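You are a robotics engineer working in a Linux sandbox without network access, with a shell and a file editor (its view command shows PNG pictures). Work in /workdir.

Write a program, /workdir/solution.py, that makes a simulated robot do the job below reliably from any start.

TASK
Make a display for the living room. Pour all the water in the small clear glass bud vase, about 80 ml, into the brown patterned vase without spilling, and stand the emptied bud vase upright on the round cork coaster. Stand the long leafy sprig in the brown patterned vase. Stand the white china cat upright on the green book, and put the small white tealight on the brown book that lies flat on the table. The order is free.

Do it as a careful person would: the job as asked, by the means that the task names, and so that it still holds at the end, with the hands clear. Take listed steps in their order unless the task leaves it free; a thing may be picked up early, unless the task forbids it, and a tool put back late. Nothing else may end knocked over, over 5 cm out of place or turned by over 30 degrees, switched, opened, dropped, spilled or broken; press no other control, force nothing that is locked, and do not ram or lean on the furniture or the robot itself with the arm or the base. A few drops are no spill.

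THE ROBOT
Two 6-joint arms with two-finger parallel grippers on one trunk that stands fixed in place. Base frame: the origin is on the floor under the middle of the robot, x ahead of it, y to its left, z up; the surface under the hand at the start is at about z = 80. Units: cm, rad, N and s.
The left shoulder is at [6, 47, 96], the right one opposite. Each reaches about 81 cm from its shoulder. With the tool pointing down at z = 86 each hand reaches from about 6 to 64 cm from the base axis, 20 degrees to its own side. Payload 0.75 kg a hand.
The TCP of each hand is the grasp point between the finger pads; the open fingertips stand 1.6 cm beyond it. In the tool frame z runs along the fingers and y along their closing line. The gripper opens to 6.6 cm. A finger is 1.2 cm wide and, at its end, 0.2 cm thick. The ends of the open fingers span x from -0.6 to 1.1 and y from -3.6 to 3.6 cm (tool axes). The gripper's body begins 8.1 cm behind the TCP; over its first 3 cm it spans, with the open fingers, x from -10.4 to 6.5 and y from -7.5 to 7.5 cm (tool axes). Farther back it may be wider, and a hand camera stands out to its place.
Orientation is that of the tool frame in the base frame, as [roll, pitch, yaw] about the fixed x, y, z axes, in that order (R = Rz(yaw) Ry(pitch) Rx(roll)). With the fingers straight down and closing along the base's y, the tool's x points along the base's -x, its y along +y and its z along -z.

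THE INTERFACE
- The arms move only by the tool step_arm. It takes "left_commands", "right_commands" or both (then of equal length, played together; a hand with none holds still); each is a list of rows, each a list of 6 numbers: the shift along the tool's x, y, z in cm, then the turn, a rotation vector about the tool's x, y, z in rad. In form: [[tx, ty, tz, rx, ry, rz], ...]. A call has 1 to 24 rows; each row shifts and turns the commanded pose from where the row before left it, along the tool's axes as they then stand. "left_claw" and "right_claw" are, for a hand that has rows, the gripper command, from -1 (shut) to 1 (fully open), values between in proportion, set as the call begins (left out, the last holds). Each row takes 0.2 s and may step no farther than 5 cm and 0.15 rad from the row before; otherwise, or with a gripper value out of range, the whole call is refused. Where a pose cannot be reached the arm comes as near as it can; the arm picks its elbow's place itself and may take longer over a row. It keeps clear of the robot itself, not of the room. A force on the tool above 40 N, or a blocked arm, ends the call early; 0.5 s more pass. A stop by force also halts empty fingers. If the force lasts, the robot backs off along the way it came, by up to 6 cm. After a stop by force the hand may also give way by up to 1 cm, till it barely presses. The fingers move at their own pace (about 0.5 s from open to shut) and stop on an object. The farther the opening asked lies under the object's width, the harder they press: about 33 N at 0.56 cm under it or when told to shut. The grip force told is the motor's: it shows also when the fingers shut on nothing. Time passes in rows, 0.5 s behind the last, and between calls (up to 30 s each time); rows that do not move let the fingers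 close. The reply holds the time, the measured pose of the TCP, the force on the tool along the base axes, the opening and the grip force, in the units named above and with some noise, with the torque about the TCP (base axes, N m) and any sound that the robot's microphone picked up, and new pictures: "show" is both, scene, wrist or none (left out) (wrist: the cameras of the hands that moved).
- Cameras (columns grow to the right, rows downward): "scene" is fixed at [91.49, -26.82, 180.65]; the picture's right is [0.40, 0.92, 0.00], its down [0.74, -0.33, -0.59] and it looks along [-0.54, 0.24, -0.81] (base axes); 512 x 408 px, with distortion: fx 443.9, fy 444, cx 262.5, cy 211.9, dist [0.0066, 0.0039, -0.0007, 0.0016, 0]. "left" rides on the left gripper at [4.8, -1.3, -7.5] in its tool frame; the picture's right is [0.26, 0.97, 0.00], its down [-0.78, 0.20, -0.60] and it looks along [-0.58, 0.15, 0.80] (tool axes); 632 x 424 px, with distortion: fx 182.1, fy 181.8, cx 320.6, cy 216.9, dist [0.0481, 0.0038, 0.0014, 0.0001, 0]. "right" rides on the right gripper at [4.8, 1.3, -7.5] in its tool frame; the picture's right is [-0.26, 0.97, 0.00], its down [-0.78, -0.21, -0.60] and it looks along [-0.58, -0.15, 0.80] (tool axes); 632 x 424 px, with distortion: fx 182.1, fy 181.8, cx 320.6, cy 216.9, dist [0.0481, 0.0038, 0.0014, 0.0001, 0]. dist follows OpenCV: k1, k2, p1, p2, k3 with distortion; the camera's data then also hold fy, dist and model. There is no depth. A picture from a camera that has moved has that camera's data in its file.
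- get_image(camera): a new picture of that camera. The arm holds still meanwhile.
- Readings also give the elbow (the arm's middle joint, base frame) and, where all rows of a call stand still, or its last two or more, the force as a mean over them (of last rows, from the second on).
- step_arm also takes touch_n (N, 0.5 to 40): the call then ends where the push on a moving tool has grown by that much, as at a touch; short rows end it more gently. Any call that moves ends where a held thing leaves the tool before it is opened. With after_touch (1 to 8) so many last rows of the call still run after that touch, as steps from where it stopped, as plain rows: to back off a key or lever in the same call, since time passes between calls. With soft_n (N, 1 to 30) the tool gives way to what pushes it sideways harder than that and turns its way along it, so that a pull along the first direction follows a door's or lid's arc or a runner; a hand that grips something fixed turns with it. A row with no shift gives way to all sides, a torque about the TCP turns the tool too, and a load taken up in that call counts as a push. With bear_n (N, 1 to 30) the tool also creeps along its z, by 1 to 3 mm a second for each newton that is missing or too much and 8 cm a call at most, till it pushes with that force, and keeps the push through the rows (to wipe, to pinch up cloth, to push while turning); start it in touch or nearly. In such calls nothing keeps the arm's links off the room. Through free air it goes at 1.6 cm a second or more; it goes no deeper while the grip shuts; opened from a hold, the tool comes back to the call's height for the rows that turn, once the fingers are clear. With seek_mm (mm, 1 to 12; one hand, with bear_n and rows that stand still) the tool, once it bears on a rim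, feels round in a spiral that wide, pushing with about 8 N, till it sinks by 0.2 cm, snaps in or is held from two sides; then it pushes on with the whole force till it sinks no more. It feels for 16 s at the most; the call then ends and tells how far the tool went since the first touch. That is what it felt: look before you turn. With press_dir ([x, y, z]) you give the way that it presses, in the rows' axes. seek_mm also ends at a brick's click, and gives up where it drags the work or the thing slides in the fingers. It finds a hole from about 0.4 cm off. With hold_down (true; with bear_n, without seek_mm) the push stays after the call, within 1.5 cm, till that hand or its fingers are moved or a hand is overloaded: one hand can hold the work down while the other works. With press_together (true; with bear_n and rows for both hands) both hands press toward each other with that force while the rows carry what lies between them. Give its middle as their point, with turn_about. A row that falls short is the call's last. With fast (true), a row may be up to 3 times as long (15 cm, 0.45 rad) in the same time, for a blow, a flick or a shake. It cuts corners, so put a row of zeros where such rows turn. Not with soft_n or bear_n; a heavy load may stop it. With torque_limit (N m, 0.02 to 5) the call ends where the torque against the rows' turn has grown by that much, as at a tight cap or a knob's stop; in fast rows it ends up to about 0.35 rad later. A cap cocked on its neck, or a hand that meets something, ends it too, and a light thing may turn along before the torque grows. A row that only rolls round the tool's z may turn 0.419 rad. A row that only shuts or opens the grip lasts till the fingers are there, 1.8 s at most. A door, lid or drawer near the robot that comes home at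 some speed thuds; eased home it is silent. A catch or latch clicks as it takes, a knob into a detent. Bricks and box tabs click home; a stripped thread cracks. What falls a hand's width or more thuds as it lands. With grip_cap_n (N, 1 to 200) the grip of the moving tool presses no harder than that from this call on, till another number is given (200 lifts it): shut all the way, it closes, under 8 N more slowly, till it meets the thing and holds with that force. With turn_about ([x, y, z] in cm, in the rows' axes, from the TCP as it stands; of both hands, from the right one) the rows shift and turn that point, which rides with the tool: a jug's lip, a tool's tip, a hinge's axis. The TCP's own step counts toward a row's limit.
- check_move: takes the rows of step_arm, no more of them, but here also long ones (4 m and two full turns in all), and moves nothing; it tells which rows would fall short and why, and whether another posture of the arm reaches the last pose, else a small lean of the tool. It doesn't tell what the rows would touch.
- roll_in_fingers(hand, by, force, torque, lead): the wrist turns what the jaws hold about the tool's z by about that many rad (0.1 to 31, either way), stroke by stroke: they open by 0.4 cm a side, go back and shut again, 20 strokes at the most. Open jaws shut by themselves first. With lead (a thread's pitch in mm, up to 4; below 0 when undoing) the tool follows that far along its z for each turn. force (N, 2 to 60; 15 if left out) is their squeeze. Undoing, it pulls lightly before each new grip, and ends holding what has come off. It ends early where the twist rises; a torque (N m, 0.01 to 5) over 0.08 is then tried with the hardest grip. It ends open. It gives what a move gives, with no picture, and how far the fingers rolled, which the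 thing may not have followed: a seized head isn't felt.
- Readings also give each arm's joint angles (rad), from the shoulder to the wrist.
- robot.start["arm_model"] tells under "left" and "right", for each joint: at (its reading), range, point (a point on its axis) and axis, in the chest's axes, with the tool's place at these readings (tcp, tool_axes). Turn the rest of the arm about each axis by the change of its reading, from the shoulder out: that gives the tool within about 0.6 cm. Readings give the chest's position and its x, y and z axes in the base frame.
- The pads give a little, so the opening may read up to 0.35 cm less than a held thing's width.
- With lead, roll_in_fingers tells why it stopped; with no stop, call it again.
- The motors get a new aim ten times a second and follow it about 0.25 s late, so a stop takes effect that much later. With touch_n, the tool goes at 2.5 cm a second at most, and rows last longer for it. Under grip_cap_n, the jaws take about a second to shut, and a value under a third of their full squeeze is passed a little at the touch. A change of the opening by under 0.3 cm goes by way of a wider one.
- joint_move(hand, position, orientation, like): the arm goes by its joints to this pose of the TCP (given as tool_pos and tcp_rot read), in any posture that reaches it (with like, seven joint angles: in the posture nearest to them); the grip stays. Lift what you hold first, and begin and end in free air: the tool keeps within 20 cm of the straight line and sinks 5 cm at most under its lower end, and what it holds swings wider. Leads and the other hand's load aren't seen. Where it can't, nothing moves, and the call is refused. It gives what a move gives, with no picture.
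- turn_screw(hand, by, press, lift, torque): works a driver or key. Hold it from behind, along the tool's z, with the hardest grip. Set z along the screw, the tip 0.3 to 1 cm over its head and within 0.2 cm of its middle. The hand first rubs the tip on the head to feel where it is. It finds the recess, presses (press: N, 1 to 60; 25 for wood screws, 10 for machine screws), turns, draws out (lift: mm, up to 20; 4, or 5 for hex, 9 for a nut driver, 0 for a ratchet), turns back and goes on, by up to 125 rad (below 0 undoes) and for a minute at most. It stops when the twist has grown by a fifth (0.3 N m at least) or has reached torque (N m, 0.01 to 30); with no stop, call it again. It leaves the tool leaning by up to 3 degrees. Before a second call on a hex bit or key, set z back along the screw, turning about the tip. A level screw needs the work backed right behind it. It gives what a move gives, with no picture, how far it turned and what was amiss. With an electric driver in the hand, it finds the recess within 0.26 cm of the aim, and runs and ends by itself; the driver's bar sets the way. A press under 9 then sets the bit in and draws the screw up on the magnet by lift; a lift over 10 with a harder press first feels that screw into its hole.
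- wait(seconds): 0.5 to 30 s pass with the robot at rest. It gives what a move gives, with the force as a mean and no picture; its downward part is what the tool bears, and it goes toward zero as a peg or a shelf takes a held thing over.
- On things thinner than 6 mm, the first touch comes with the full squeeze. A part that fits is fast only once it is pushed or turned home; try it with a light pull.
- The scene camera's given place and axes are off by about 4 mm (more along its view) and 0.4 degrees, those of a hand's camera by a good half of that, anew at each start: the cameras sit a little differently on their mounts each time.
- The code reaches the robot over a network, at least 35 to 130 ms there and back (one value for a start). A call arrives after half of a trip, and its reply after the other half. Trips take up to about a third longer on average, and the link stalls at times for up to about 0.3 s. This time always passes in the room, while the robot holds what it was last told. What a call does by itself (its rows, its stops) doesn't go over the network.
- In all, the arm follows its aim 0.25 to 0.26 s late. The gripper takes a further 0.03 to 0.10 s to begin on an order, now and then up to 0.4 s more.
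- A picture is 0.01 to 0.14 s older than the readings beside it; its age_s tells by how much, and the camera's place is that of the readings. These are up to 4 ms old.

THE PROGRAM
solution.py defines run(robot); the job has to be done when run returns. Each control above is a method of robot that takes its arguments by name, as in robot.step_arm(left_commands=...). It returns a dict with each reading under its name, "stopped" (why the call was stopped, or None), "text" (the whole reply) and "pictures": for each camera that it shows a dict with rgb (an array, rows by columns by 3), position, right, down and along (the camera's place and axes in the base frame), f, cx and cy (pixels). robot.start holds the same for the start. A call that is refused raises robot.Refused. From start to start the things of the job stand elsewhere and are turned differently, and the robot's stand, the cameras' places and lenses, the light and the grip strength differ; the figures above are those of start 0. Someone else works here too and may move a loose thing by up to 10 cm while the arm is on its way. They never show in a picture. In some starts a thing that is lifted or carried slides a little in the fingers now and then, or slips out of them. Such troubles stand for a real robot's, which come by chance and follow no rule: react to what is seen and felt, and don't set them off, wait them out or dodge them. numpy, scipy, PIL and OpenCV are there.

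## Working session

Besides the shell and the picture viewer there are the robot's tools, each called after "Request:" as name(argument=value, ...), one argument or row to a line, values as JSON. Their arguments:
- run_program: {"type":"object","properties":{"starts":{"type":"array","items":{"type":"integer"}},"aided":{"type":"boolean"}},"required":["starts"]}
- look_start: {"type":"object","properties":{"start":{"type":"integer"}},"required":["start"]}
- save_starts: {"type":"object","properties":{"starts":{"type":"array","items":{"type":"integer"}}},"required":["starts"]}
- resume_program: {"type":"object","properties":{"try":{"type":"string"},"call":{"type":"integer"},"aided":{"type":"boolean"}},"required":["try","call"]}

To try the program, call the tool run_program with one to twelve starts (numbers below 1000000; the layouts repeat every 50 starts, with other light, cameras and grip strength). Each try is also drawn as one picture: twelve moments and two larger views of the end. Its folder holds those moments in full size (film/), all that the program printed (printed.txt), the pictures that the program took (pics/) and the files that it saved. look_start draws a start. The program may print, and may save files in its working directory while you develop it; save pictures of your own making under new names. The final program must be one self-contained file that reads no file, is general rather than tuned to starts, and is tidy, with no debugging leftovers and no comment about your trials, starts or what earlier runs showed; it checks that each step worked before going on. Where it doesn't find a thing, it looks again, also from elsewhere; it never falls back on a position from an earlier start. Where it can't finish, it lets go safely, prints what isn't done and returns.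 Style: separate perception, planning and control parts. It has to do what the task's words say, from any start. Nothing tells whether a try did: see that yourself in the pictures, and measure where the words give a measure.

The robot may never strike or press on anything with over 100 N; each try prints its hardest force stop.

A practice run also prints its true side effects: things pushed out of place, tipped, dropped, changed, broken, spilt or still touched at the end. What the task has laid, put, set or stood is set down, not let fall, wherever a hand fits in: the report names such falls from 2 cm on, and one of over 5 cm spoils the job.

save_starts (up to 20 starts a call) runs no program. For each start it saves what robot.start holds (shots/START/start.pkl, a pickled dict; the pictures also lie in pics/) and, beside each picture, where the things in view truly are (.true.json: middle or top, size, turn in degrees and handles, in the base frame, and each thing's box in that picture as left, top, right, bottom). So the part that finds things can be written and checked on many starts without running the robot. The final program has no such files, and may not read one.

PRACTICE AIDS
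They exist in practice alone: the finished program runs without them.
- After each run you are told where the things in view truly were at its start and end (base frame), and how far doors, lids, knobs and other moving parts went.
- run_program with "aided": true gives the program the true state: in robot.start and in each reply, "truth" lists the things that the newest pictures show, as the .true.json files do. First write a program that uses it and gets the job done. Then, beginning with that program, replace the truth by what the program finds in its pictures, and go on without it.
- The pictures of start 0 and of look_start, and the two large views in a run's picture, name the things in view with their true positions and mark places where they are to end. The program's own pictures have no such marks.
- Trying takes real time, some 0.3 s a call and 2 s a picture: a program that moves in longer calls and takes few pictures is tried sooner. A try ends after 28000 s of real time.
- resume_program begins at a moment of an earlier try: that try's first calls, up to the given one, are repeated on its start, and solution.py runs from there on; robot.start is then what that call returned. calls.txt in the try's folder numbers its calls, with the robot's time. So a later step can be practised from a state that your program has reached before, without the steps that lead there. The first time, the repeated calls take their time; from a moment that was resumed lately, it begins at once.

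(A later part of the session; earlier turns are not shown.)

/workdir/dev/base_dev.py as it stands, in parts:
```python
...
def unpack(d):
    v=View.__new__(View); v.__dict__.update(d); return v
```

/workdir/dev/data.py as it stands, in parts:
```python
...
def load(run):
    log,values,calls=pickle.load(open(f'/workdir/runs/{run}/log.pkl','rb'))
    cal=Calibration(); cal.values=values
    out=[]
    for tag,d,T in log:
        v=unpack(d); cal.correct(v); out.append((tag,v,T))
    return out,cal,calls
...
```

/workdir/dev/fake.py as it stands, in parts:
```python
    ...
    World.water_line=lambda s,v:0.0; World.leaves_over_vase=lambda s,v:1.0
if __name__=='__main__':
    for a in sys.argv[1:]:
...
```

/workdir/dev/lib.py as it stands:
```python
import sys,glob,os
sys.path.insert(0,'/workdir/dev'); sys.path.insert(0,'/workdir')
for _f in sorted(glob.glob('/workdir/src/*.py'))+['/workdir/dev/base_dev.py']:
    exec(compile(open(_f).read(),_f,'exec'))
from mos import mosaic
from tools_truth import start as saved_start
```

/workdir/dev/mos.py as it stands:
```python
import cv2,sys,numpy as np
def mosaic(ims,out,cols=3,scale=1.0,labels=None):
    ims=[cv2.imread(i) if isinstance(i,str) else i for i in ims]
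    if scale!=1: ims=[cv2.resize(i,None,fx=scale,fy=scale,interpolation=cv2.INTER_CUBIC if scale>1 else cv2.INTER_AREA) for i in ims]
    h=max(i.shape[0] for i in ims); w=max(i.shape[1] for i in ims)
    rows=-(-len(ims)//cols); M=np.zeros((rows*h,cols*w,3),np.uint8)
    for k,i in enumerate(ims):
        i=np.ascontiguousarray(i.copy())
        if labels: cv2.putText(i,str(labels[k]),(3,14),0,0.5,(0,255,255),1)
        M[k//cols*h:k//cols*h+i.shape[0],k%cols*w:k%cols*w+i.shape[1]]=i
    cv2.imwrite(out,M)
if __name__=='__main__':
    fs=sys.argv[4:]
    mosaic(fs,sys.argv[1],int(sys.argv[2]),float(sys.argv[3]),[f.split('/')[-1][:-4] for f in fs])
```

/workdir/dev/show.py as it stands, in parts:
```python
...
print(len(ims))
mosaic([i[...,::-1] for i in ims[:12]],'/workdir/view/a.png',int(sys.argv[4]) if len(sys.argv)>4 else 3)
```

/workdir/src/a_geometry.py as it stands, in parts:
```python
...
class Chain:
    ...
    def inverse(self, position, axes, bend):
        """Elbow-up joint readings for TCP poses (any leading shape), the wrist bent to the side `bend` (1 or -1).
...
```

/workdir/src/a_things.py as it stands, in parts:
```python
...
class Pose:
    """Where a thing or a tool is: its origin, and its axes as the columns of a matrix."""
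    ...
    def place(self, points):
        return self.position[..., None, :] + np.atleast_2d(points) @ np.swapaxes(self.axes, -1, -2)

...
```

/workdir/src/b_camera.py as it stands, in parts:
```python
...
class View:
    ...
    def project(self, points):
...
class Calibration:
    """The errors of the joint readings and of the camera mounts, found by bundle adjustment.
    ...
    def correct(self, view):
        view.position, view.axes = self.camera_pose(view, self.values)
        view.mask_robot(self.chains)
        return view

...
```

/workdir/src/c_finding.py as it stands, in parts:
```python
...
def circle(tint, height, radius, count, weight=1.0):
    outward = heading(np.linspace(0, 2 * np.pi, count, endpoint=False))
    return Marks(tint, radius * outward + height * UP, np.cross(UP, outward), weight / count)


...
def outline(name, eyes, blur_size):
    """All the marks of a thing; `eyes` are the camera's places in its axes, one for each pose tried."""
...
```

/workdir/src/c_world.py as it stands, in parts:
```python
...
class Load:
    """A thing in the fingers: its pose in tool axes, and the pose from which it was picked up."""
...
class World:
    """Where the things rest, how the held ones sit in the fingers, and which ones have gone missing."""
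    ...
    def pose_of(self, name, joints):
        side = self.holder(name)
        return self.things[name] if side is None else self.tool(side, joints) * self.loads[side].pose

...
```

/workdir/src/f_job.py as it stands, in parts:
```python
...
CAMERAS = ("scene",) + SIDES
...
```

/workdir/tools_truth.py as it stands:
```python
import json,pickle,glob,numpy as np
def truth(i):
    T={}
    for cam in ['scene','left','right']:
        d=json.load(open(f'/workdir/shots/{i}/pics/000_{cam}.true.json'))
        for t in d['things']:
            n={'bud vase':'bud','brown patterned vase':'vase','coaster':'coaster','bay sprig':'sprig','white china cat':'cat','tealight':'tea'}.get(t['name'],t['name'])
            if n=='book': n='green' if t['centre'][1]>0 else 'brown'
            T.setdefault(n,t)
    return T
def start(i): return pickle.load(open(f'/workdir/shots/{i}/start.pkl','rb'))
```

View /workdir/runs/011_start1/film.png

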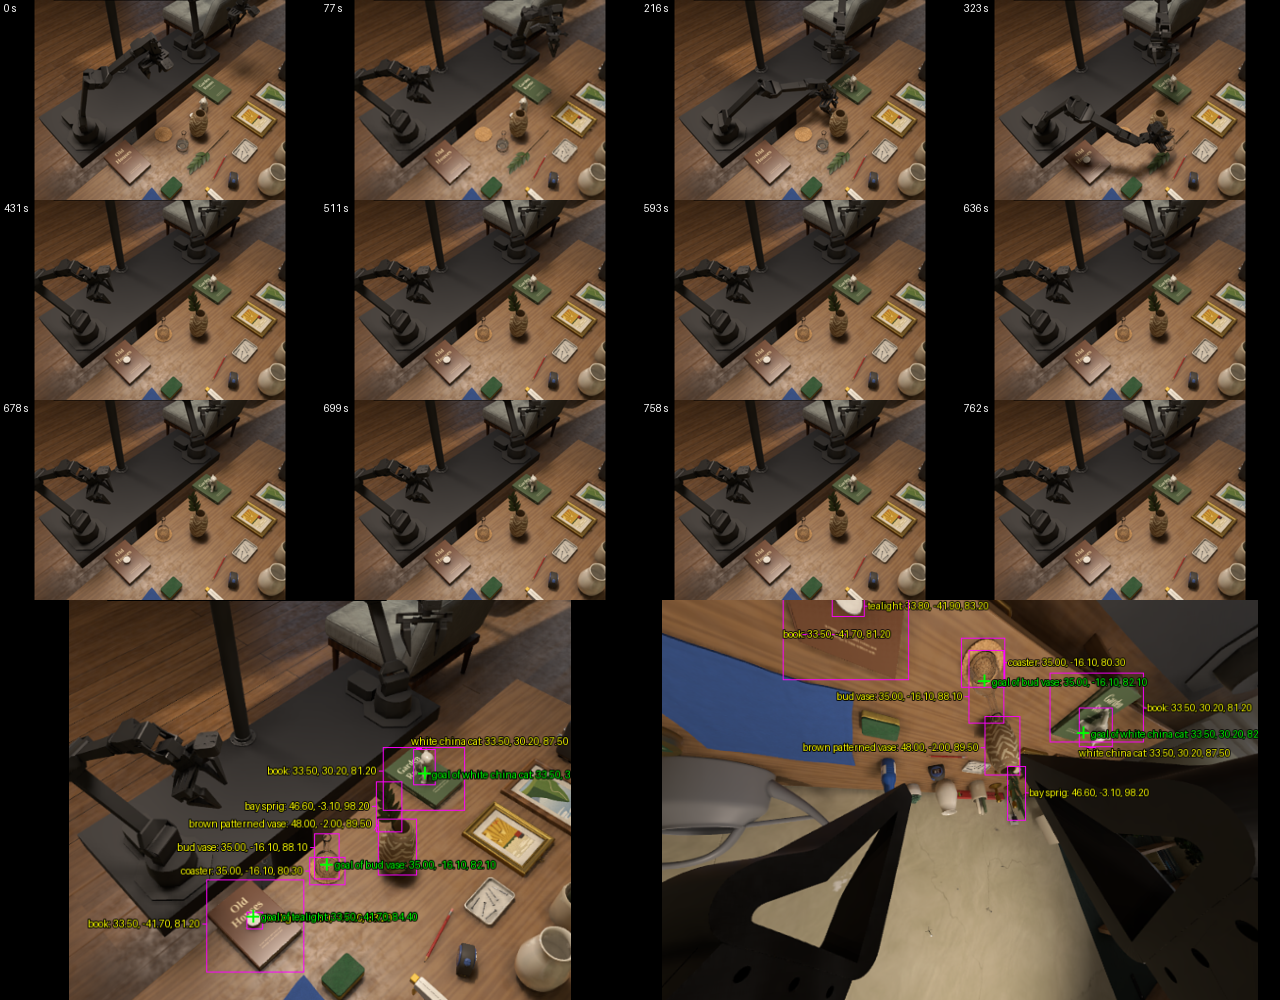

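```bash
cd /workdir && cat runs/011_start0/trace.txt | cut -c1-420 | sed -n '1,140p'
```

```text
[0 0s] >> survey
[53 135s] calibration True [-0.53  0.19 -0.31  0.88  0.03 -2.91] [-1.19  0.73 -0.37  3.47 -1.88  1.73]
[53 135s] search vase True SEARCH vase 0.64/9.0 at [41.51  0.71 80.  ]
[53 135s] search green book True SEARCH green b 0.62/4.3 at [34.02 35.46 80.  ]
[53 135s] search brown book True SEARCH brown b 0.53/4.7 at [ 33.63 -36.72  80.  ]
[53 135s] search cat True SEARCH cat 0.49/6.0 at [29.39 18.93 80.  ]
[53 135s] search tealight True SEARCH tealigh 0.73/5.9 at [38.53 15.2  80.  ]
[53 135s] search coaster True SEARCH coaster 0.60/6.2 at [ 35.01 -19.59  80.  ]
[53 135s] search sprig True SEARCH sprig 0.53/6.0 at [60.31 16.83 80.35]
[53 135s] search bud vase True SEARCH bud vas 0.43/10.1 at [ 50.58 -13.78  80.  ]
[53 135s] >> move cat
[53 135s] >> take cat to_goal
[53 135s] >> pick cat to_goal cat_grasps
[58 170s] obs#0 ('cat',) shift 0.46 missing 
       vase 0.62/1.9/0.2 | green 0.53/0.8/0.2 | brown 0.50/0.9/0.2 | cat 0.37/1.9/0.5 | teali 0.70/1.5/0.2 | coast 0.46/1.0/0.3 | SEARCH coaster 0.46/1.0 at [ 35.07 -19.27  80.  ] | sprig 0.40/0.7/0.2 | bud v 0.43/0.7/0.1
[63 174s] obs#1 ('cat',) shift 0.15 missing 
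       vase 0.64/1.9/0.2 | green 0.53/0.6/0.3 | brown 0.48/0.9/0.2 | cat 0.37/1.7/0.2 | teali 0.69/1.2/0.1 | coast 0.45/1.0/0.4 | SEARCH coaster 0.45/1.0 at [ 35.09 -19.23  80.  ] | sprig 0.40/0.7/0.3 | bud v 0.43/0.7/0.1
[65 178s] reach_for True opening 3.86 q [-0.83  0.17  1.96 -0.06  1.04  0.77]
[65 178s] >> lift left .
[66 180s] >> set_down left to_goal green book
[66 180s] >> line_up left to_goal ['cat', 'green book'] 1.5
[70 185s] obs#2 ('cat', 'green book') shift 0.37 missing 
       HELD cat 0.27/1.4/0.4 d=[ 0.08 -0.13  0.04] r=[ 1.25  0.   -0.  ] | vase 0.65/1.7/0.1 | green 0.58/1.1/0.1 | brown 0.46/0.5/0.2 | teali 0.68/1.1/0.1 | coast 0.38/0.5/0.1 | SEARCH coaster 0.38/0.5 at [ 35.01 -19.42  80.  ] | sprig 0.36/0.6/0.2 | SEARCH sprig 0.36/0.6 at [60.42 17.09 80.35] | bud v 0.43/0.7/0.1
[73 190s] >> let_go left
[79 196s] obs#3 ('cat',) shift 0.18 missing 
       vase 0.65/1.7/0.1 | green 0.61/1.3/0.1 | brown 0.47/0.5/0.2 | teali 0.68/1.1/0.1 | coast 0.38/0.5/0.1 | SEARCH coaster 0.38/0.5 at [ 35.01 -19.42  80.  ] | sprig 0.39/0.7/0.3 | bud v 0.43/0.7/0.1 | cat 0.27/1.8/0.2 | SEARCH cat 0.27/1.8 at [34.22 35.61 82.4 ]
[81 203s] >> move tealight
[81 203s] >> take tealight to_goal
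[81 203s] >> pick tealight to_goal tealight_grasps
[88 216s] obs#4 ('tealight',) shift 0.00 missing {'tealight'}
       vase 0.59/1.1/0.0 | green 0.57/0.7/0.3 | brown 0.48/0.6/0.2 | teali 0.04/1.5/0.8 | SEARCH tealigh 0.49/1.9 at [41.34 17.67 80.  ] | coast 0.40/0.7/0.1 | SEARCH coaster 0.40/0.7 at [ 34.99 -19.47  80.  ] | sprig 0.41/0.9/0.2 | bud v 0.43/0.7/0.1 | cat 0.24/0.9/0.2 | SEARCH cat 0.25/0.9 at [34.54 35.52 82.4 ]
[91 216s] search tealight True SEARCH tealigh 0.70/2.0 at [44.05 20.05 80.  ]
[91 216s] TROUBLE no grasp on the tealight is within reach @ pick < take < move
[91 216s] >> recover
[91 216s] >> back_off right
[92 220s] >> back_off left
[98 229s] obs#6 () shift 0.00 missing 
       vase 0.56/1.4/0.1 | green 0.56/0.8/0.2 | brown 0.49/1.0/0.1 | teali 0.65/1.1/0.2 | coast 0.51/1.3/0.1 | sprig 0.38/1.0/0.1 | bud v 0.39/1.4/0.1 | cat 0.30/1.0/0.2 | SEARCH cat 0.30/1.0 at [33.95 35.66 82.4 ]
[98 229s] >> pour
[98 229s] >> take bud vase pour_and_place
[98 229s] >> pick bud vase pour_and_place bud_grasps
[104 239s] obs#7 ('bud vase',) shift 0.06 missing 
       vase 0.55/1.0/0.1 | green 0.50/0.4/0.2 | brown 0.40/0.4/0.2 | SEARCH brown b 0.40/0.4 at [ 35.09 -36.56  80.  ] | teali 0.58/0.5/0.2 | SEARCH tealigh 0.58/0.5 at [44.22 19.91 80.  ] | coast 0.15/0.1/0.3 | sprig 0.33/1.5/0.3 | SEARCH sprig 0.33/1.5 at [60.21 16.73 80.35] | bud v 0.48/2.9/0.1 | cat 0.25/0.4/0.3 | SEARCH cat 0.25/0.4 at [33.69 35.66 82.4 ]
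[110 246s] obs#8 ('bud vase',) shift 0.06 missing 
       vase 0.55/1.0/0.1 | green 0.50/0.4/0.2 | brown 0.43/0.5/0.2 | SEARCH brown b 0.32/0.6 at [ 42.58 -36.57  80.  ] | teali 0.58/0.5/0.2 | SEARCH tealigh 0.58/0.5 at [44.22 19.91 80.  ] | coast 0.00/0.0/0.0 | sprig 0.30/1.6/0.2 | SEARCH sprig 0.30/1.6 at [60.11 16.75 80.35] | bud v 0.48/2.6/0.1 | cat 0.25/0.4/0.3 | SEARCH cat 0.25/0.4 at [33.69 35.66 82.4 ]
[112 252s] reach_for True opening 1.51 q [ 0.65  0.47  2.06 -0.01 -0.69  0.04]
[112 252s] >> lift right .
[114 257s] >> line_up right pour ('bud vase', 'vase') 1.0
[118 260s] obs#9 ('bud vase', 'vase') shift 0.33 missing 
       HELD bud v 0.46/1.4/0.3 d=[ 0.16 -0.01  0.2 ] r=[ 0.9  -0.95  0.  ] | vase 0.58/1.7/0.3 | green 0.52/0.6/0.2 | brown 0.50/0.7/0.3 | teali 0.58/0.5/0.2 | coast 0.22/0.1/0.4 | sprig 0.31/0.9/0.3 | SEARCH sprig 0.31/0.9 at [60.66 16.87 80.35] | cat 0.22/0.5/0.4 | SEARCH cat 0.19/0.4 at [32.11 36.75 82.4 ]
[118 260s] >> tip right (np.float64(1.2785134067795554), np.int64(-1))
[123 266s] obs#10 ('bud vase', 'vase') shift 0.46 missing 
       HELD bud v 0.44/1.7/0.5 d=[-0.45  0.06 -0.11] r=[0.6  2.81 0.  ] | vase 0.58/1.6/0.2 | green 0.53/0.5/0.2 | brown 0.48/0.8/0.3 | teali 0.59/0.6/0.3 | coast 0.36/0.6/0.1 | SEARCH coaster 0.36/0.6 at [ 35.07 -19.58  80.  ] | sprig 0.40/0.8/0.3 | cat 0.24/0.4/0.2 | SEARCH cat 0.24/0.4 at [33.69 35.66 82.4 ]
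[132 289s] obs#11 ('bud vase', 'vase') shift 0.34 missing 
       HELD bud v 0.46/1.4/0.3 d=[0.2  0.08 0.26] r=[-0.3  -0.95  0.  ] | vase 0.57/1.7/0.2 | green 0.51/0.6/0.2 | brown 0.48/0.7/0.3 | teali 0.58/0.5/0.2 | coast 0.22/0.1/0.3 | sprig 0.37/0.9/0.2 | SEARCH sprig 0.37/0.9 at [60.37 17.05 80.35] | cat 0.22/0.5/0.4 | SEARCH cat 0.19/0.4 at [32.07 36.79 82.4 ]
[132 289s] water line 0.30
[133 293s] >> move bud vase
[133 293s] >> take bud vase to_goal
[133 293s] >> set_down right to_goal coaster
[133 293s] >> line_up right to_goal ['bud vase', 'coaster'] 1.5
[137 298s] obs#12 ('bud vase', 'coaster') shift 0.69 missing 
       HELD bud v 0.43/1.1/0.7 d=[-0.35 -0.3  -0.51] r=[-2.21 -0.    0.  ] | vase 0.44/2.1/0.4 | SEARCH vase 0.13/2.1 at [38.41  4.52 80.  ] | green 0.56/0.8/0.2 | brown 0.43/0.6/0.2 | SEARCH brown b 0.43/0.6 at [ 33.54 -36.52  80.  ] | teali 0.57/1.2/0.1 | SEARCH tealigh 0.57/1.2 at [43.92 20.09 80.  ] | coast 0.30/0.8/0.2 | SEARCH coaster 0.30/0.8 at [ 34.87 -19.42  80.  ] | sprig 0.23/1.3/0.2 | SEARCH sprig 0.23/1
[141 306s] >> let_go right
[147 313s] obs#13 ('bud vase',) shift 0.44 missing {'coaster'}
       vase 0.56/1.4/0.4 | green 0.56/0.9/0.2 | brown 0.45/0.6/0.2 | teali 0.58/1.3/0.1 | SEARCH tealigh 0.58/1.3 at [43.99 20.09 80.  ] | coast 0.26/0.8/0.2 | SEARCH coaster 0.26/0.8 at [ 35.03 -19.53  80.  ] | sprig 0.31/1.3/0.2 | SEARCH sprig 0.31/1.3 at [60.22 16.87 80.35] | cat 0.30/1.2/0.2 | SEARCH cat 0.30/1.2 at [34.01 35.62 82.4 ] | bud v 0.41/2.1/0.4
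[150 324s] >> plant
[150 324s] >> take sprig insertion
[150 324s] >> pick sprig insertion stem_grasps
[157 337s] obs#14 ('sprig',) shift 0.34 missing {'coaster'}
       vase 0.62/1.5/0.1 | green 0.45/0.3/0.1 | SEARCH green b 0.45/0.3 at [33.98 35.24 80.  ] | brown 0.50/0.6/0.3 | teali 0.55/0.5/0.2 | SEARCH tealigh 0.55/0.5 at [44.22 19.92 80.  ] | coast 0.19/0.1/0.1 | sprig 0.41/1.1/0.3 | cat 0.21/0.3/0.2 | SEARCH cat 0.22/0.3 at [34.17 35.6  82.4 ] | bud v 0.00/0.0/0.0
[163 341s] obs#15 ('sprig',) shift 0.21 missing {'coaster'}
       vase 0.61/1.5/0.1 | green 0.45/0.3/0.1 | SEARCH green b 0.45/0.3 at [33.98 35.24 80.  ] | brown 0.50/0.6/0.3 | teali 0.55/0.5/0.2 | SEARCH tealigh 0.55/0.5 at [44.22 19.92 80.  ] | coast 0.16/0.1/0.2 | sprig 0.38/0.9/0.2 | cat 0.21/0.3/0.2 | SEARCH cat 0.22/0.3 at [34.17 35.6  82.4 ] | bud v 0.11/0.1/0.2
[165 346s] reach_for True opening 0.44 q [ 0.61  1.12  0.69  0.57  0.72 -1.35]
[165 346s] >> lift right .
[167 351s] >> line_up right insertion ('sprig', 'vase') 0.7
[173 364s] obs#16 ('sprig', 'vase') shift 0.87 missing {'coaster'}
       HELD sprig 0.28/1.3/0.9 d=[-0.04 -0.37  0.52] r=[-1.65 -0.32 -0.  ] | vase 0.65/1.5/0.1 | green 0.55/0.6/0.1 | brown 0.49/0.7/0.2 | teali 0.58/0.5/0.2 | coast 0.23/0.5/0.1 | SEARCH coaster 0.23/0.5 at [ 34.94 -19.4   80.  ] | cat 0.26/0.6/0.4 | SEARCH cat 0.26/0.5 at [33.74 35.66 82.4 ] | bud v 0.30/1.3/0.2 | SEARCH bud vas 0.27/1.3 at [ 35.59 -19.46  80.  ]
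[177 367s] obs#17 ('sprig', 'vase') shift 0.22 missing {'coaster'}
       HELD sprig 0.27/1.3/0.2 d=[-0.1  -0.08 -0.18] r=[-0.    0.16  0.  ] | vase 0.65/1.5/0.0 | green 0.52/0.6/0.3 | brown 0.49/0.7/0.2 | teali 0.58/0.5/0.2 | coast 0.24/0.5/0.2 | SEARCH coaster 0.24/0.5 at [ 35.03 -19.44  80.  ] | cat 0.24/0.5/0.2 | SEARCH cat 0.24/0.5 at [33.9  35.54 82.4 ] | bud v 0.32/1.3/0.4 | SEARCH bud vas 0.27/1.3 at [ 35.59 -19.46  80.  ]
[182 372s] obs#18 ('sprig',) shift 0.14 missing {'coaster'}
       HELD sprig 0.27/1.1/0.1 d=[ 0.1  -0.01  0.01] r=[-0.16 -0.32  0.  ] | vase 0.63/1.5/0.0 | green 0.51/0.5/0.2 | brown 0.50/0.7/0.3 | teali 0.66/0.8/0.2 | coast 0.24/0.5/0.2 | SEARCH coaster 0.24/0.5 at [ 34.94 -19.36  80.  ] | cat 0.24/0.4/0.3 | SEARCH cat 0.25/0.4 at [33.69 35.66 82.4 ] | bud v 0.32/1.3/0.1 | SEARCH bud vas 0.27/1.2 at [ 35.59 -19.47  80.  ]
[183 377s] >> let_go right
[189 383s] leaves 0.24
[196 395s] obs#20 () shift 0.00 missing {'sprig', 'coaster'}
       vase 0.56/1.4/0.2 | green 0.56/0.8/0.2 | brown 0.48/1.0/0.1 | teali 0.64/1.2/0.2 | coast 0.27/1.3/0.1 | SEARCH coaster 0.27/1.3 at [ 34.94 -19.58  80.  ] | cat 0.30/1.0/0.2 | SEARCH cat 0.30/1.0 at [34.   35.65 82.4 ] | bud v 0.33/1.9/0.0 | SEARCH bud vas 0.32/1.9 at [ 35.38 -19.33  80.  ] | sprig 0.01/1.0/0.2 | SEARCH sprig 0.04/0.8 at [36.13  1.52 80.35]
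[196 395s] >> move tealight
[196 395s] >> take tealight to_goal
[196 395s] >> pick tealight to_middle tealight_grasps
[202 406s] obs#21 ('tealight',) shift 0.26 missing {'sprig', 'coaster'}
       vase 0.61/1.8/0.2 | green 0.51/0.7/0.4 | brown 0.49/0.5/0.2 | teali 0.66/1.3/0.3 | coast 0.24/0.5/0.2 | SEARCH coaster 0.24/0.5 at [ 34.98 -19.4   80.  ] | cat 0.32/0.7/0.2 | SEARCH cat 0.32/0.7 at [34.14 35.67 82.4 ] | bud v 0.32/0.7/0.2 | SEARCH bud vas 0.32/0.7 at [ 35.16 -19.29  80.  ] | sprig 0.00/1.0/0.2 | SEARCH sprig 0.05/0.8 at [42.23 19.68 80.35]
[207 410s] obs#22 ('tealight',) shift 0.09 missing {'sprig', 'coaster'}
       vase 0.61/1.8/0.2 | green 0.51/0.6/0.4 | brown 0.49/0.5/0.2 | teali 0.68/1.0/0.1 | coast 0.23/0.5/0.2 | SEARCH coaster 0.23/0.5 at [ 34.98 -19.36  80.  ] | cat 0.30/0.7/0.1 | SEARCH cat 0.30/0.7 at [34.14 35.69 82.4 ] | bud v 0.32/0.7/0.2 | SEARCH bud vas 0.31/0.7 at [ 35.24 -19.42  80.  ] | sprig 0.00/1.0/0.3 | SEARCH sprig 0.09/0.5 at [ 43.56 -39.51  80.35]
[209 417s] reach_for True opening 3.6 q [-0.58  0.58  1.54 -0.06  1.04 -0.02]
[209 417s] >> lift left .
[210 419s] >> set_down left to_middle
[210 419s] >> line_up left to_middle ['tealight'] 1.5
[210 419s] TROUBLE the left hand cannot go on with the tealight as it holds it @ line_up < set_down < take < move
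[210 419s] >> recover
[210 419s] >> back_off left
[211 422s] >> set_down left to_origin
[211 422s] >> line_up left to_origin ['tealight'] 1.5
[215 424s] obs#23 ('tealight',) shift 0.35 missing {'sprig', 'coaster'}
       HELD teali 0.57/0.7/0.3 d=[ 0.19  0.26 -0.12] r=[ 1.5  -0.65 -0.  ] | vase 0.62/1.8/0.2 | green 0.52/0.7/0.5 | brown 0.49/0.5/0.2 | coast 0.24/0.5/0.2 | SEARCH coaster 0.24/0.5 at [ 34.98 -19.4   80.  ] | cat 0.31/0.6/0.0 | SEARCH cat 0.31/0.6 at [34.09 35.57 82.4 ] | bud v 0.32/0.7/0.2 | SEARCH bud vas 0.31/0.7 at [ 35.24 -19.42  80.  ] | sprig 0.00/0.9/0.6 | SEARCH sprig 0.08/0.5 at [ 43.56 -39.23  80.35]
[217 430s] >> let_go left
[223 436s] obs#24 ('tealight',) shift 0.04 missing {'sprig', 'coaster'}
       vase 0.61/1.8/0.2 | green 0.51/0.7/0.4 | brown 0.49/0.5/0.2 | coast 0.24/0.5/0.1 | SEARCH coaster 0.24/0.5 at [ 34.98 -19.4   80.  ] | cat 0.31/0.6/0.3 | SEARCH cat 0.31/0.6 at [34.14 35.57 82.4 ] | bud v 0.32/0.7/0.2 | SEARCH bud vas 0.31/0.7 at [ 35.03 -19.24  80.  ] | sprig 0.01/1.0/0.7 | SEARCH sprig 0.10/0.5 at [ 43.54 -40.48  80.35] | teali 0.67/1.4/0.0
[223 436s] >> back_off right
[223 436s] >> back_off left
[230 448s] obs#25 () shift 0.00 missing {'sprig', 'coaster'}
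       vase 0.57/1.4/0.2 | green 0.56/0.8/0.2 | brown 0.49/1.0/0.1 | coast 0.26/1.3/0.2 | SEARCH coaster 0.26/1.3 at [ 34.9  -19.58  80.  ] | cat 0.30/1.0/0.2 | SEARCH cat 0.30/1.0 at [33.99 35.66 82.4 ] | bud v 0.32/1.9/0.1 | SEARCH bud vas 0.33/1.9 at [ 35.38 -19.33  80.  ] | sprig 0.01/1.0/0.3 | SEARCH sprig 0.04/0.8 at [36.05  1.39 80.35] | teali 0.65/1.2/0.3
[233 448s] search sprig False SEARCH sprig 0.04/0.8 at [35.21  0.5  80.35]
[233 448s] >> back_off right
[233 448s] >> back_off left
[246 470s] search sprig False SEARCH sprig 0.13/1.7 at [ 64.19 -55.62  80.35]
[259 492s] search sprig False SEARCH sprig 0.15/1.4 at [11.24 23.73 82.75]
[272 518s] search sprig False SEARCH sprig 0.15/1.1 at [17.4  46.6  82.75]
[286 548s] search sprig False SEARCH sprig 0.19/2.6 at [37.41 62.34 82.75]
[286 548s] TROUBLE the sprig is nowhere to be seen @ find < recover
[286 548s] >> recover
[286 548s] >> back_off right
[286 548s] >> back_off left
[289 548s] obs#31 () shift 0.00 missing {'sprig', 'coaster'}
       vase 0.43/1.4/0.1 | SEARCH vase 0.43/1.4 at [41.64  0.69 80.  ] | green 0.56/0.8/0.2 | brown 0.49/0.9/0.1 | coast 0.28/1.3/0.1 | SEARCH coaster 0.28/1.3 at [ 34.94 -19.54  80.  ] | cat 0.30/1.0/0.2 | SEARCH cat 0.30/1.0 at [33.97 35.62 82.4 ] | bud v 0.33/1.9/0.2 | SEARCH bud vas 0.33/1.8 at [ 35.42 -19.38  80.  ] | sprig 0.01/1.0/0.3 | SEARCH sprig 0.05/0.7 at [23.25 13.2  80.35] | teali 0.65/1.2/0.3
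[292 548s] search sprig False SEARCH sprig 0.04/0.8 at [ 57.57 -28.99  80.35]
[292 548s] >> back_off right
[292 548s] >> back_off left
[305 581s] search sprig False SEARCH sprig 0.12/1.8 at [ 59.84 -56.25  80.35]
[318 602s] search sprig False SEARCH sprig 0.17/0.8 at [10.71 41.78 82.75]
[331 629s] search sprig False SEARCH sprig 0.18/0.8 at [10.86 41.23 82.75]
[345 660s] search sprig False SEARCH sprig 0.17/1.4 at [10.54 41.81 82.75]
[345 660s] TROUBLE the sprig is nowhere to be seen @ find < recover
[345 660s] >> plant
[345 660s] >> take sprig insertion
[348 660s] search sprig False SEARCH sprig 0.04/0.8 at [23.97 10.74 80.35]
[348 660s] >> back_off right
[348 660s] >> back_off left
[361 692s] search sprig False SEARCH sprig 0.13/1.6 at [ 63.55 -56.54  80.35]
[374 715s] search sprig False SEARCH sprig 0.15/2.2 at [ 64.43 -59.27  80.35]
[387 743s] search sprig False SEARCH sprig 0.15/3.9 at [ 68.97 -58.45  80.35]
[400 772s] search sprig False SEARCH sprig 0.17/2.6 at [10.86 23.57 82.75]
```

View /workdir/runs/011_start0/film.png

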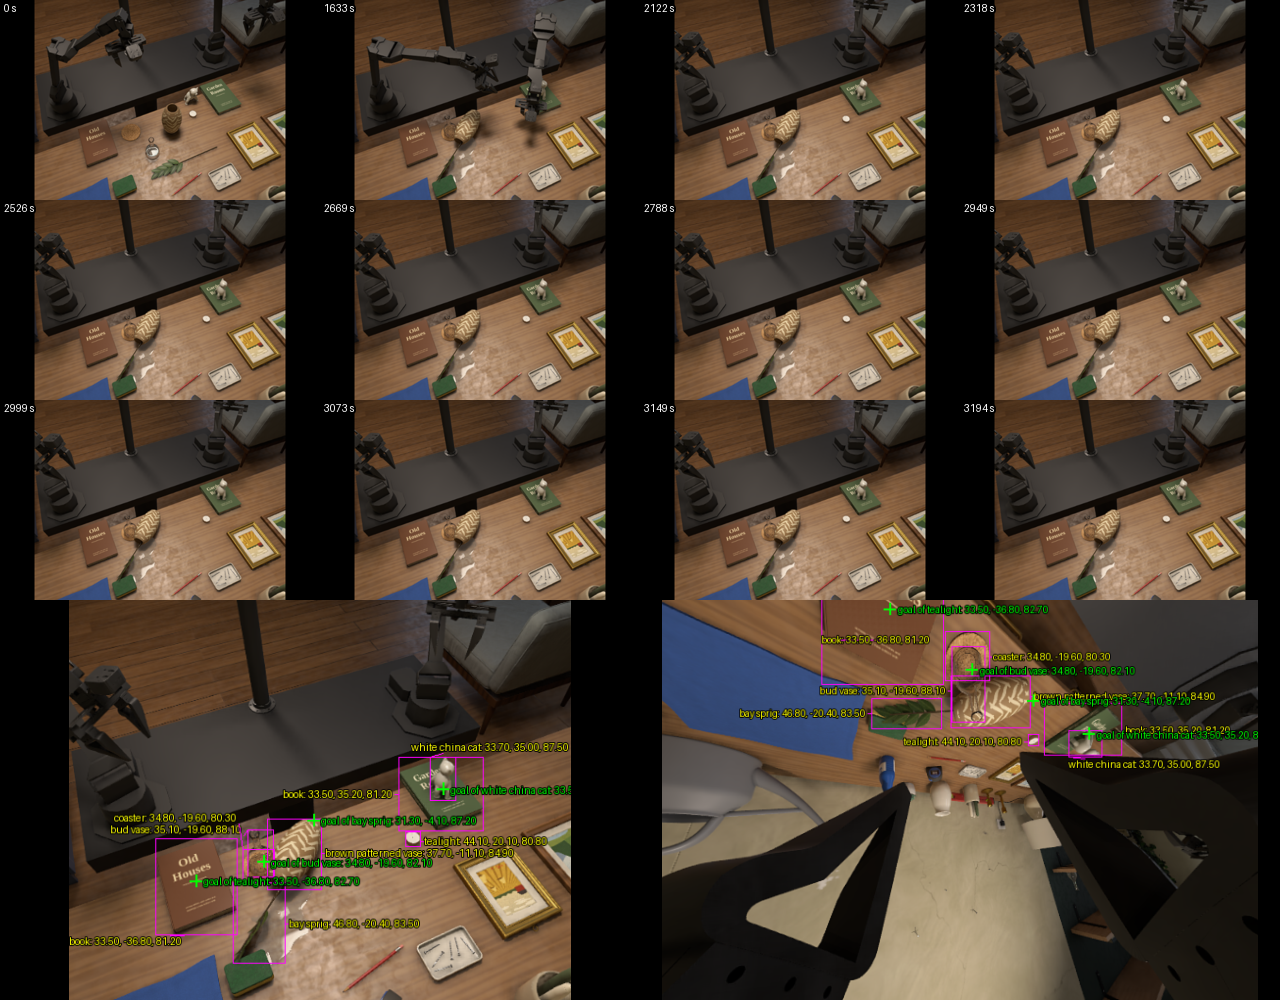

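```bash
cd /workdir && cat > dev/logs.py <<'EOF'
from lib import *
import copy
def read(run):
    L=pickle.load(open(f'/workdir/runs/{run}/log.pkl','rb')); cal=Calibration(); cal.values=L['values']; L['cal']=cal; return L
def world_at(L,st):
    w=World(L['cal']); w.woods=L['woods']; w.bare=L['bare']
    w.things={n:Pose(*p) for n,p in st['things'].items()}; w.loads={s:Load(n,Pose(*p),Pose(*o)) for s,(n,p,o) in st['loads'].items()}
    w.missing=set(st['missing']); w.planted=st['planted']; return w
def views_of(L,o): return [L['cal'].correct(unpack(d)) for d in (o['views'] if isinstance(o,dict) else o)]
def gamma(im,g=0.75): return (255*(im/255.)**g).astype(np.uint8)
def draw(w,v,names=None,scale=1):
    im=cv2.resize(gamma(v.rgb),None,fx=scale,fy=scale,interpolation=cv2.INTER_CUBIC)
    for n in names or list(w.things)+[l.name for l in w.loads.values()]:
        p=w.pose_of(n,v.joints); eyes=p.inverse().place(v.position)
        for m in outline(n,eyes,0.1):
            if m.tangents is None: continue
            pts=p.place(m.points[0] if m.points.ndim==3 else m.points)
            for u in v.project(pts):
                if np.abs(u).max()<2000: cv2.circle(im,tuple(np.rint((u+0.5)*scale-0.5).astype(int).tolist()),0 if scale<2 else 1,(255,0,255),-1)
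    return im
if __name__=='__main__':
    L=read(sys.argv[1]); ims=[]
    srcs=sys.argv[3].split(',') if len(sys.argv)>3 else CAMERAS
    for k in sys.argv[2].split(','):
        o=L['obs'][int(k)]; w=world_at(L,o['after'])
        for v in views_of(L,o):
            if v.source in srcs:
                im=draw(w,v,[] if len(sys.argv)>5 else None) if len(sys.argv)<=5 else gamma(v.rgb); cv2.putText(im,f'{k} {v.source} {o["focus"]}',(5,18),0,0.5,(255,255,0),1); ims.append(im[...,::-1])
    mosaic(ims,'/workdir/view/a.png',int(sys.argv[4]) if len(sys.argv)>4 else 3)
EOF
cd dev; export OMP_NUM_THREADS=1 OPENBLAS_NUM_THREADS=1; ls -la ../runs/011_start*/log.pkl; python3 - <<'EOF'
import pickle
for r,n in (('011_start0',25),('011_start1',24)):
    p=f'/workdir/runs/{r}/log.pkl'; L=pickle.load(open(p,'rb')); L['obs']=L['obs'][:n]; L['calls']=L['calls'][:300]; pickle.dump(L,open(p,'wb'))
EOF
python3 logs.py 011_start0 16,18,19
```

```text
-rw-r--r-- 1 agent agent 714529615 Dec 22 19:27 ../runs/011_start0/log.pkl
-rw-r--r-- 1 agent agent 193600894 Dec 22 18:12 ../runs/011_start1/log.pkl
```

View /workdir/view/a.png

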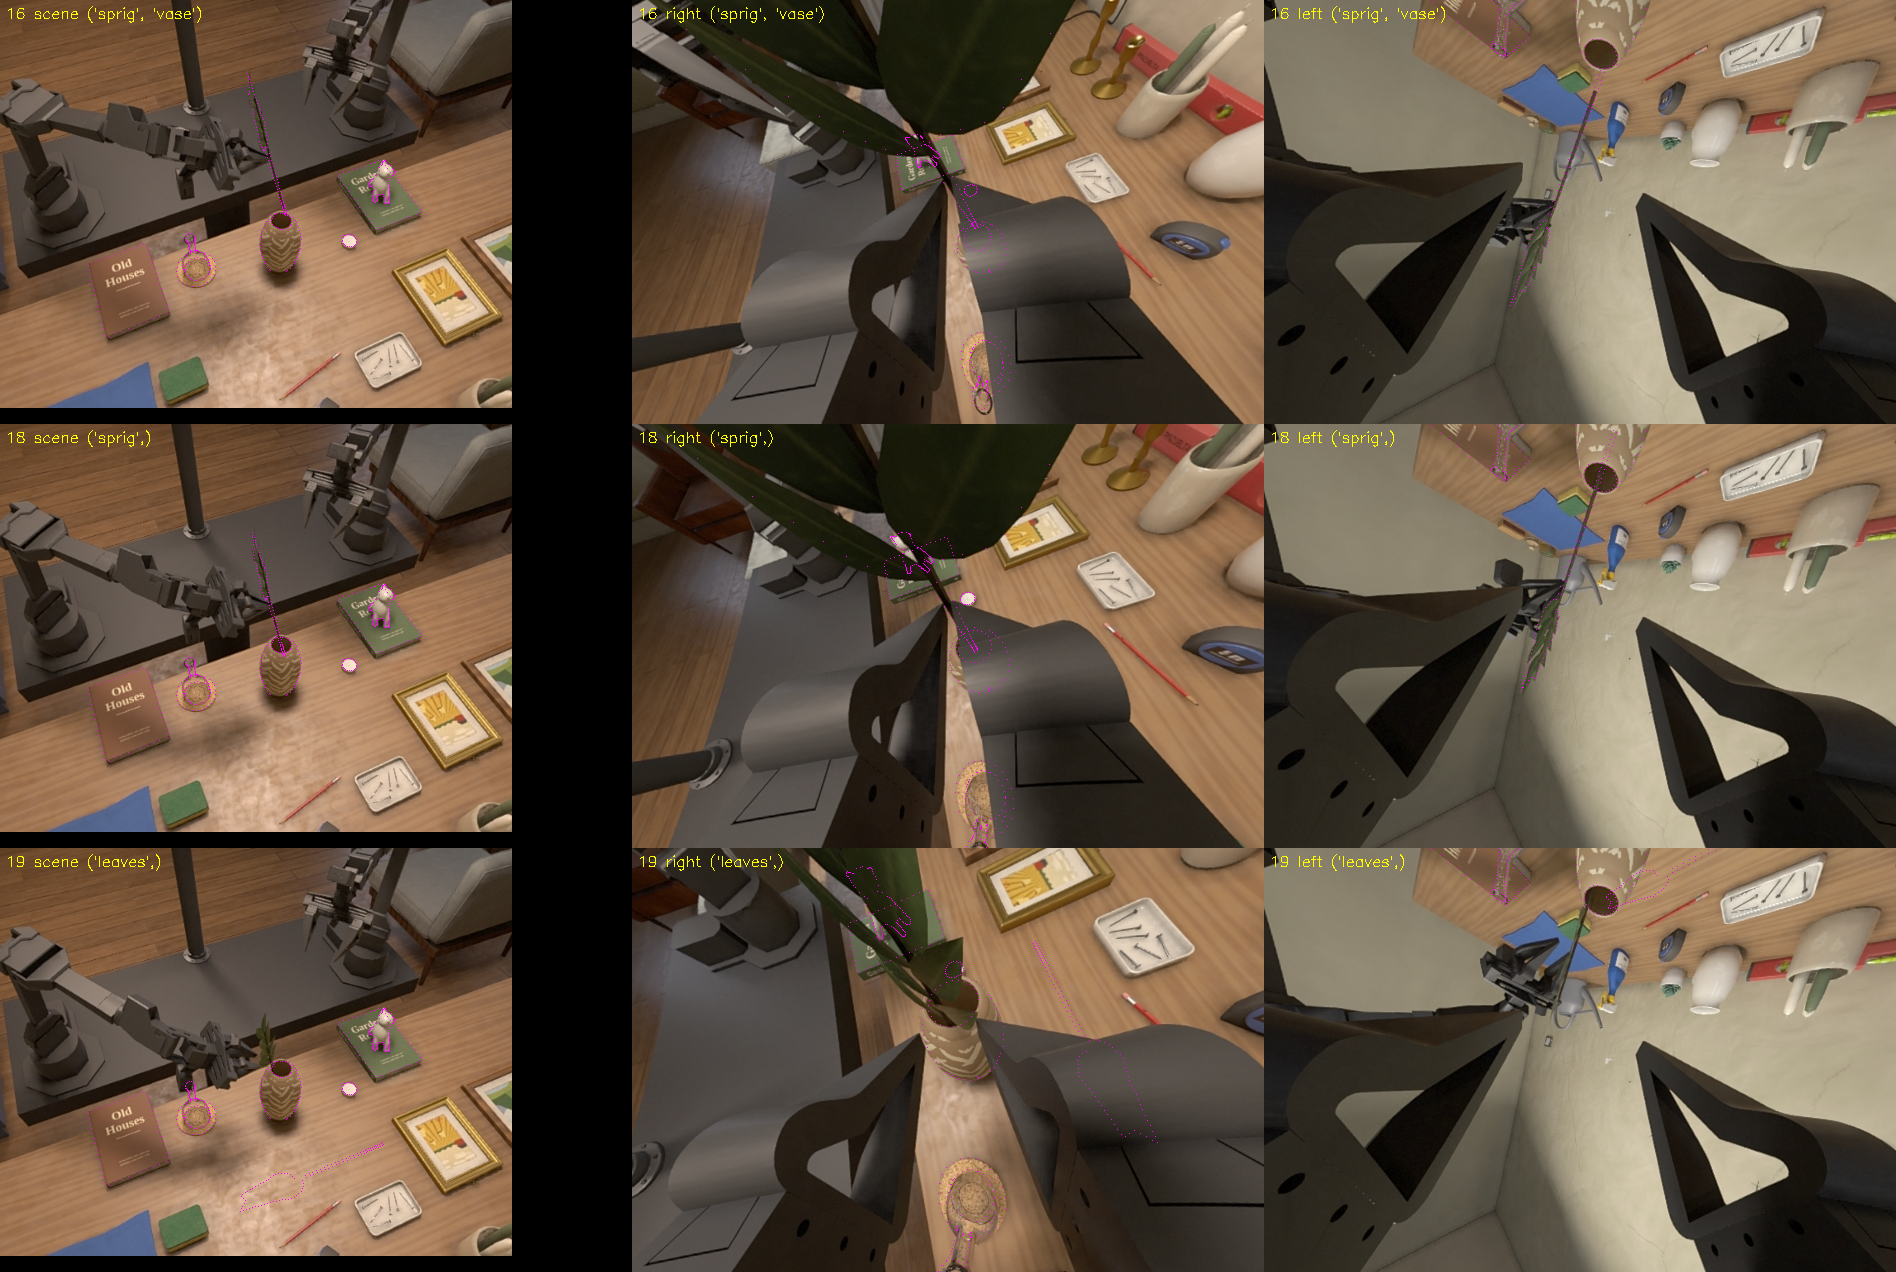

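```bash
cd /workdir; tail -2 runs/011_start*/trace.txt | cut -c1-200; ls -la --time-style=full-iso runs/011_start1/pics | awk '{print $7,$9}' | sed -n '4p;20p;60p;100p;160p;200p;300p;400p'; ls runs/011_start1/pics | wc -l;  ls runs/011_start0/pics | wc -l; ls -la --time-style=full-iso runs/011_start1 runs/011_start0; nproc; uptime
```

```text
00:00:00.000000000 000_left.json
00:00:00.000000000 022_right.json
00:00:00.000000000 089_scene.json
00:00:00.000000000 146_left.json
00:00:00.000000000 221_left.json
00:00:00.000000000 255_right.json
00:00:00.000000000 341_scene.json
00:00:00.000000000 422_right.json
508
1844
runs/011_start0:
total 71872
drwxr-xr-x  4 agent agent     4096 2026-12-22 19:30:16.539964376 +0000 .
drwxr-xr-x 31 agent agent     4096 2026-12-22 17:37:24.224253696 +0000 ..
-rw-r--r--  1 agent agent    39657 1970-01-01 00:00:00.000000000 +0000 calls.txt
drwxr-xr-x  2 agent agent     4096 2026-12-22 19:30:15.911964403 +0000 film
-rw-r--r--  1 agent agent  1108142 1970-01-01 00:00:00.000000000 +0000 film.png
-rw-r--r--  1 agent agent 72197518 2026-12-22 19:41:04.839936680 +0000 log.pkl
drwxr-xr-x  2 agent agent    69632 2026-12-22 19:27:14.037979296 +0000 pics
-rw-r--r--  1 agent agent     1434 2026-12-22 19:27:18.179971996 +0000 printed.txt
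-rw-r--r--  1 agent agent   106667 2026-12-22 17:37:24.231037722 +0000 solution.py
-rw-r--r--  1 agent agent    43817 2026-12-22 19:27:19.535641788 +0000 trace.txt

runs/011_start1:
total 69580
drwxr-xr-x  4 agent agent     4096 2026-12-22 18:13:14.740161824 +0000 .
drwxr-xr-x 31 agent agent     4096 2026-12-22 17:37:24.224253696 +0000 ..
-rw-r--r--  1 agent agent    10134 1970-01-01 00:00:00.000000000 +0000 calls.txt
drwxr-xr-x  2 agent agent     4096 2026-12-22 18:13:14.620161829 +0000 film
-rw-r--r--  1 agent agent  1176210 1970-01-01 00:00:00.000000000 +0000 film.png
-rw-r--r--  1 agent agent 69887570 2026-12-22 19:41:05.363936658 +0000 log.pkl
drwxr-xr-x  2 agent agent    20480 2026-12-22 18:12:26.140293366 +0000 pics
-rw-r--r--  1 agent agent      229 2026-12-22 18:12:26.220163897 +0000 printed.txt
-rw-r--r--  1 agent agent   106667 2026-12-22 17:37:23.324037467 +0000 solution.py
-rw-r--r--  1 agent agent    18233 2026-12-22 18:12:26.387470576 +0000 trace.txt
2
 19:41:23 up  5:37,  0 users,  load average: 0.12, 0.05, 0.05tail: option used in invalid context -- 2
```

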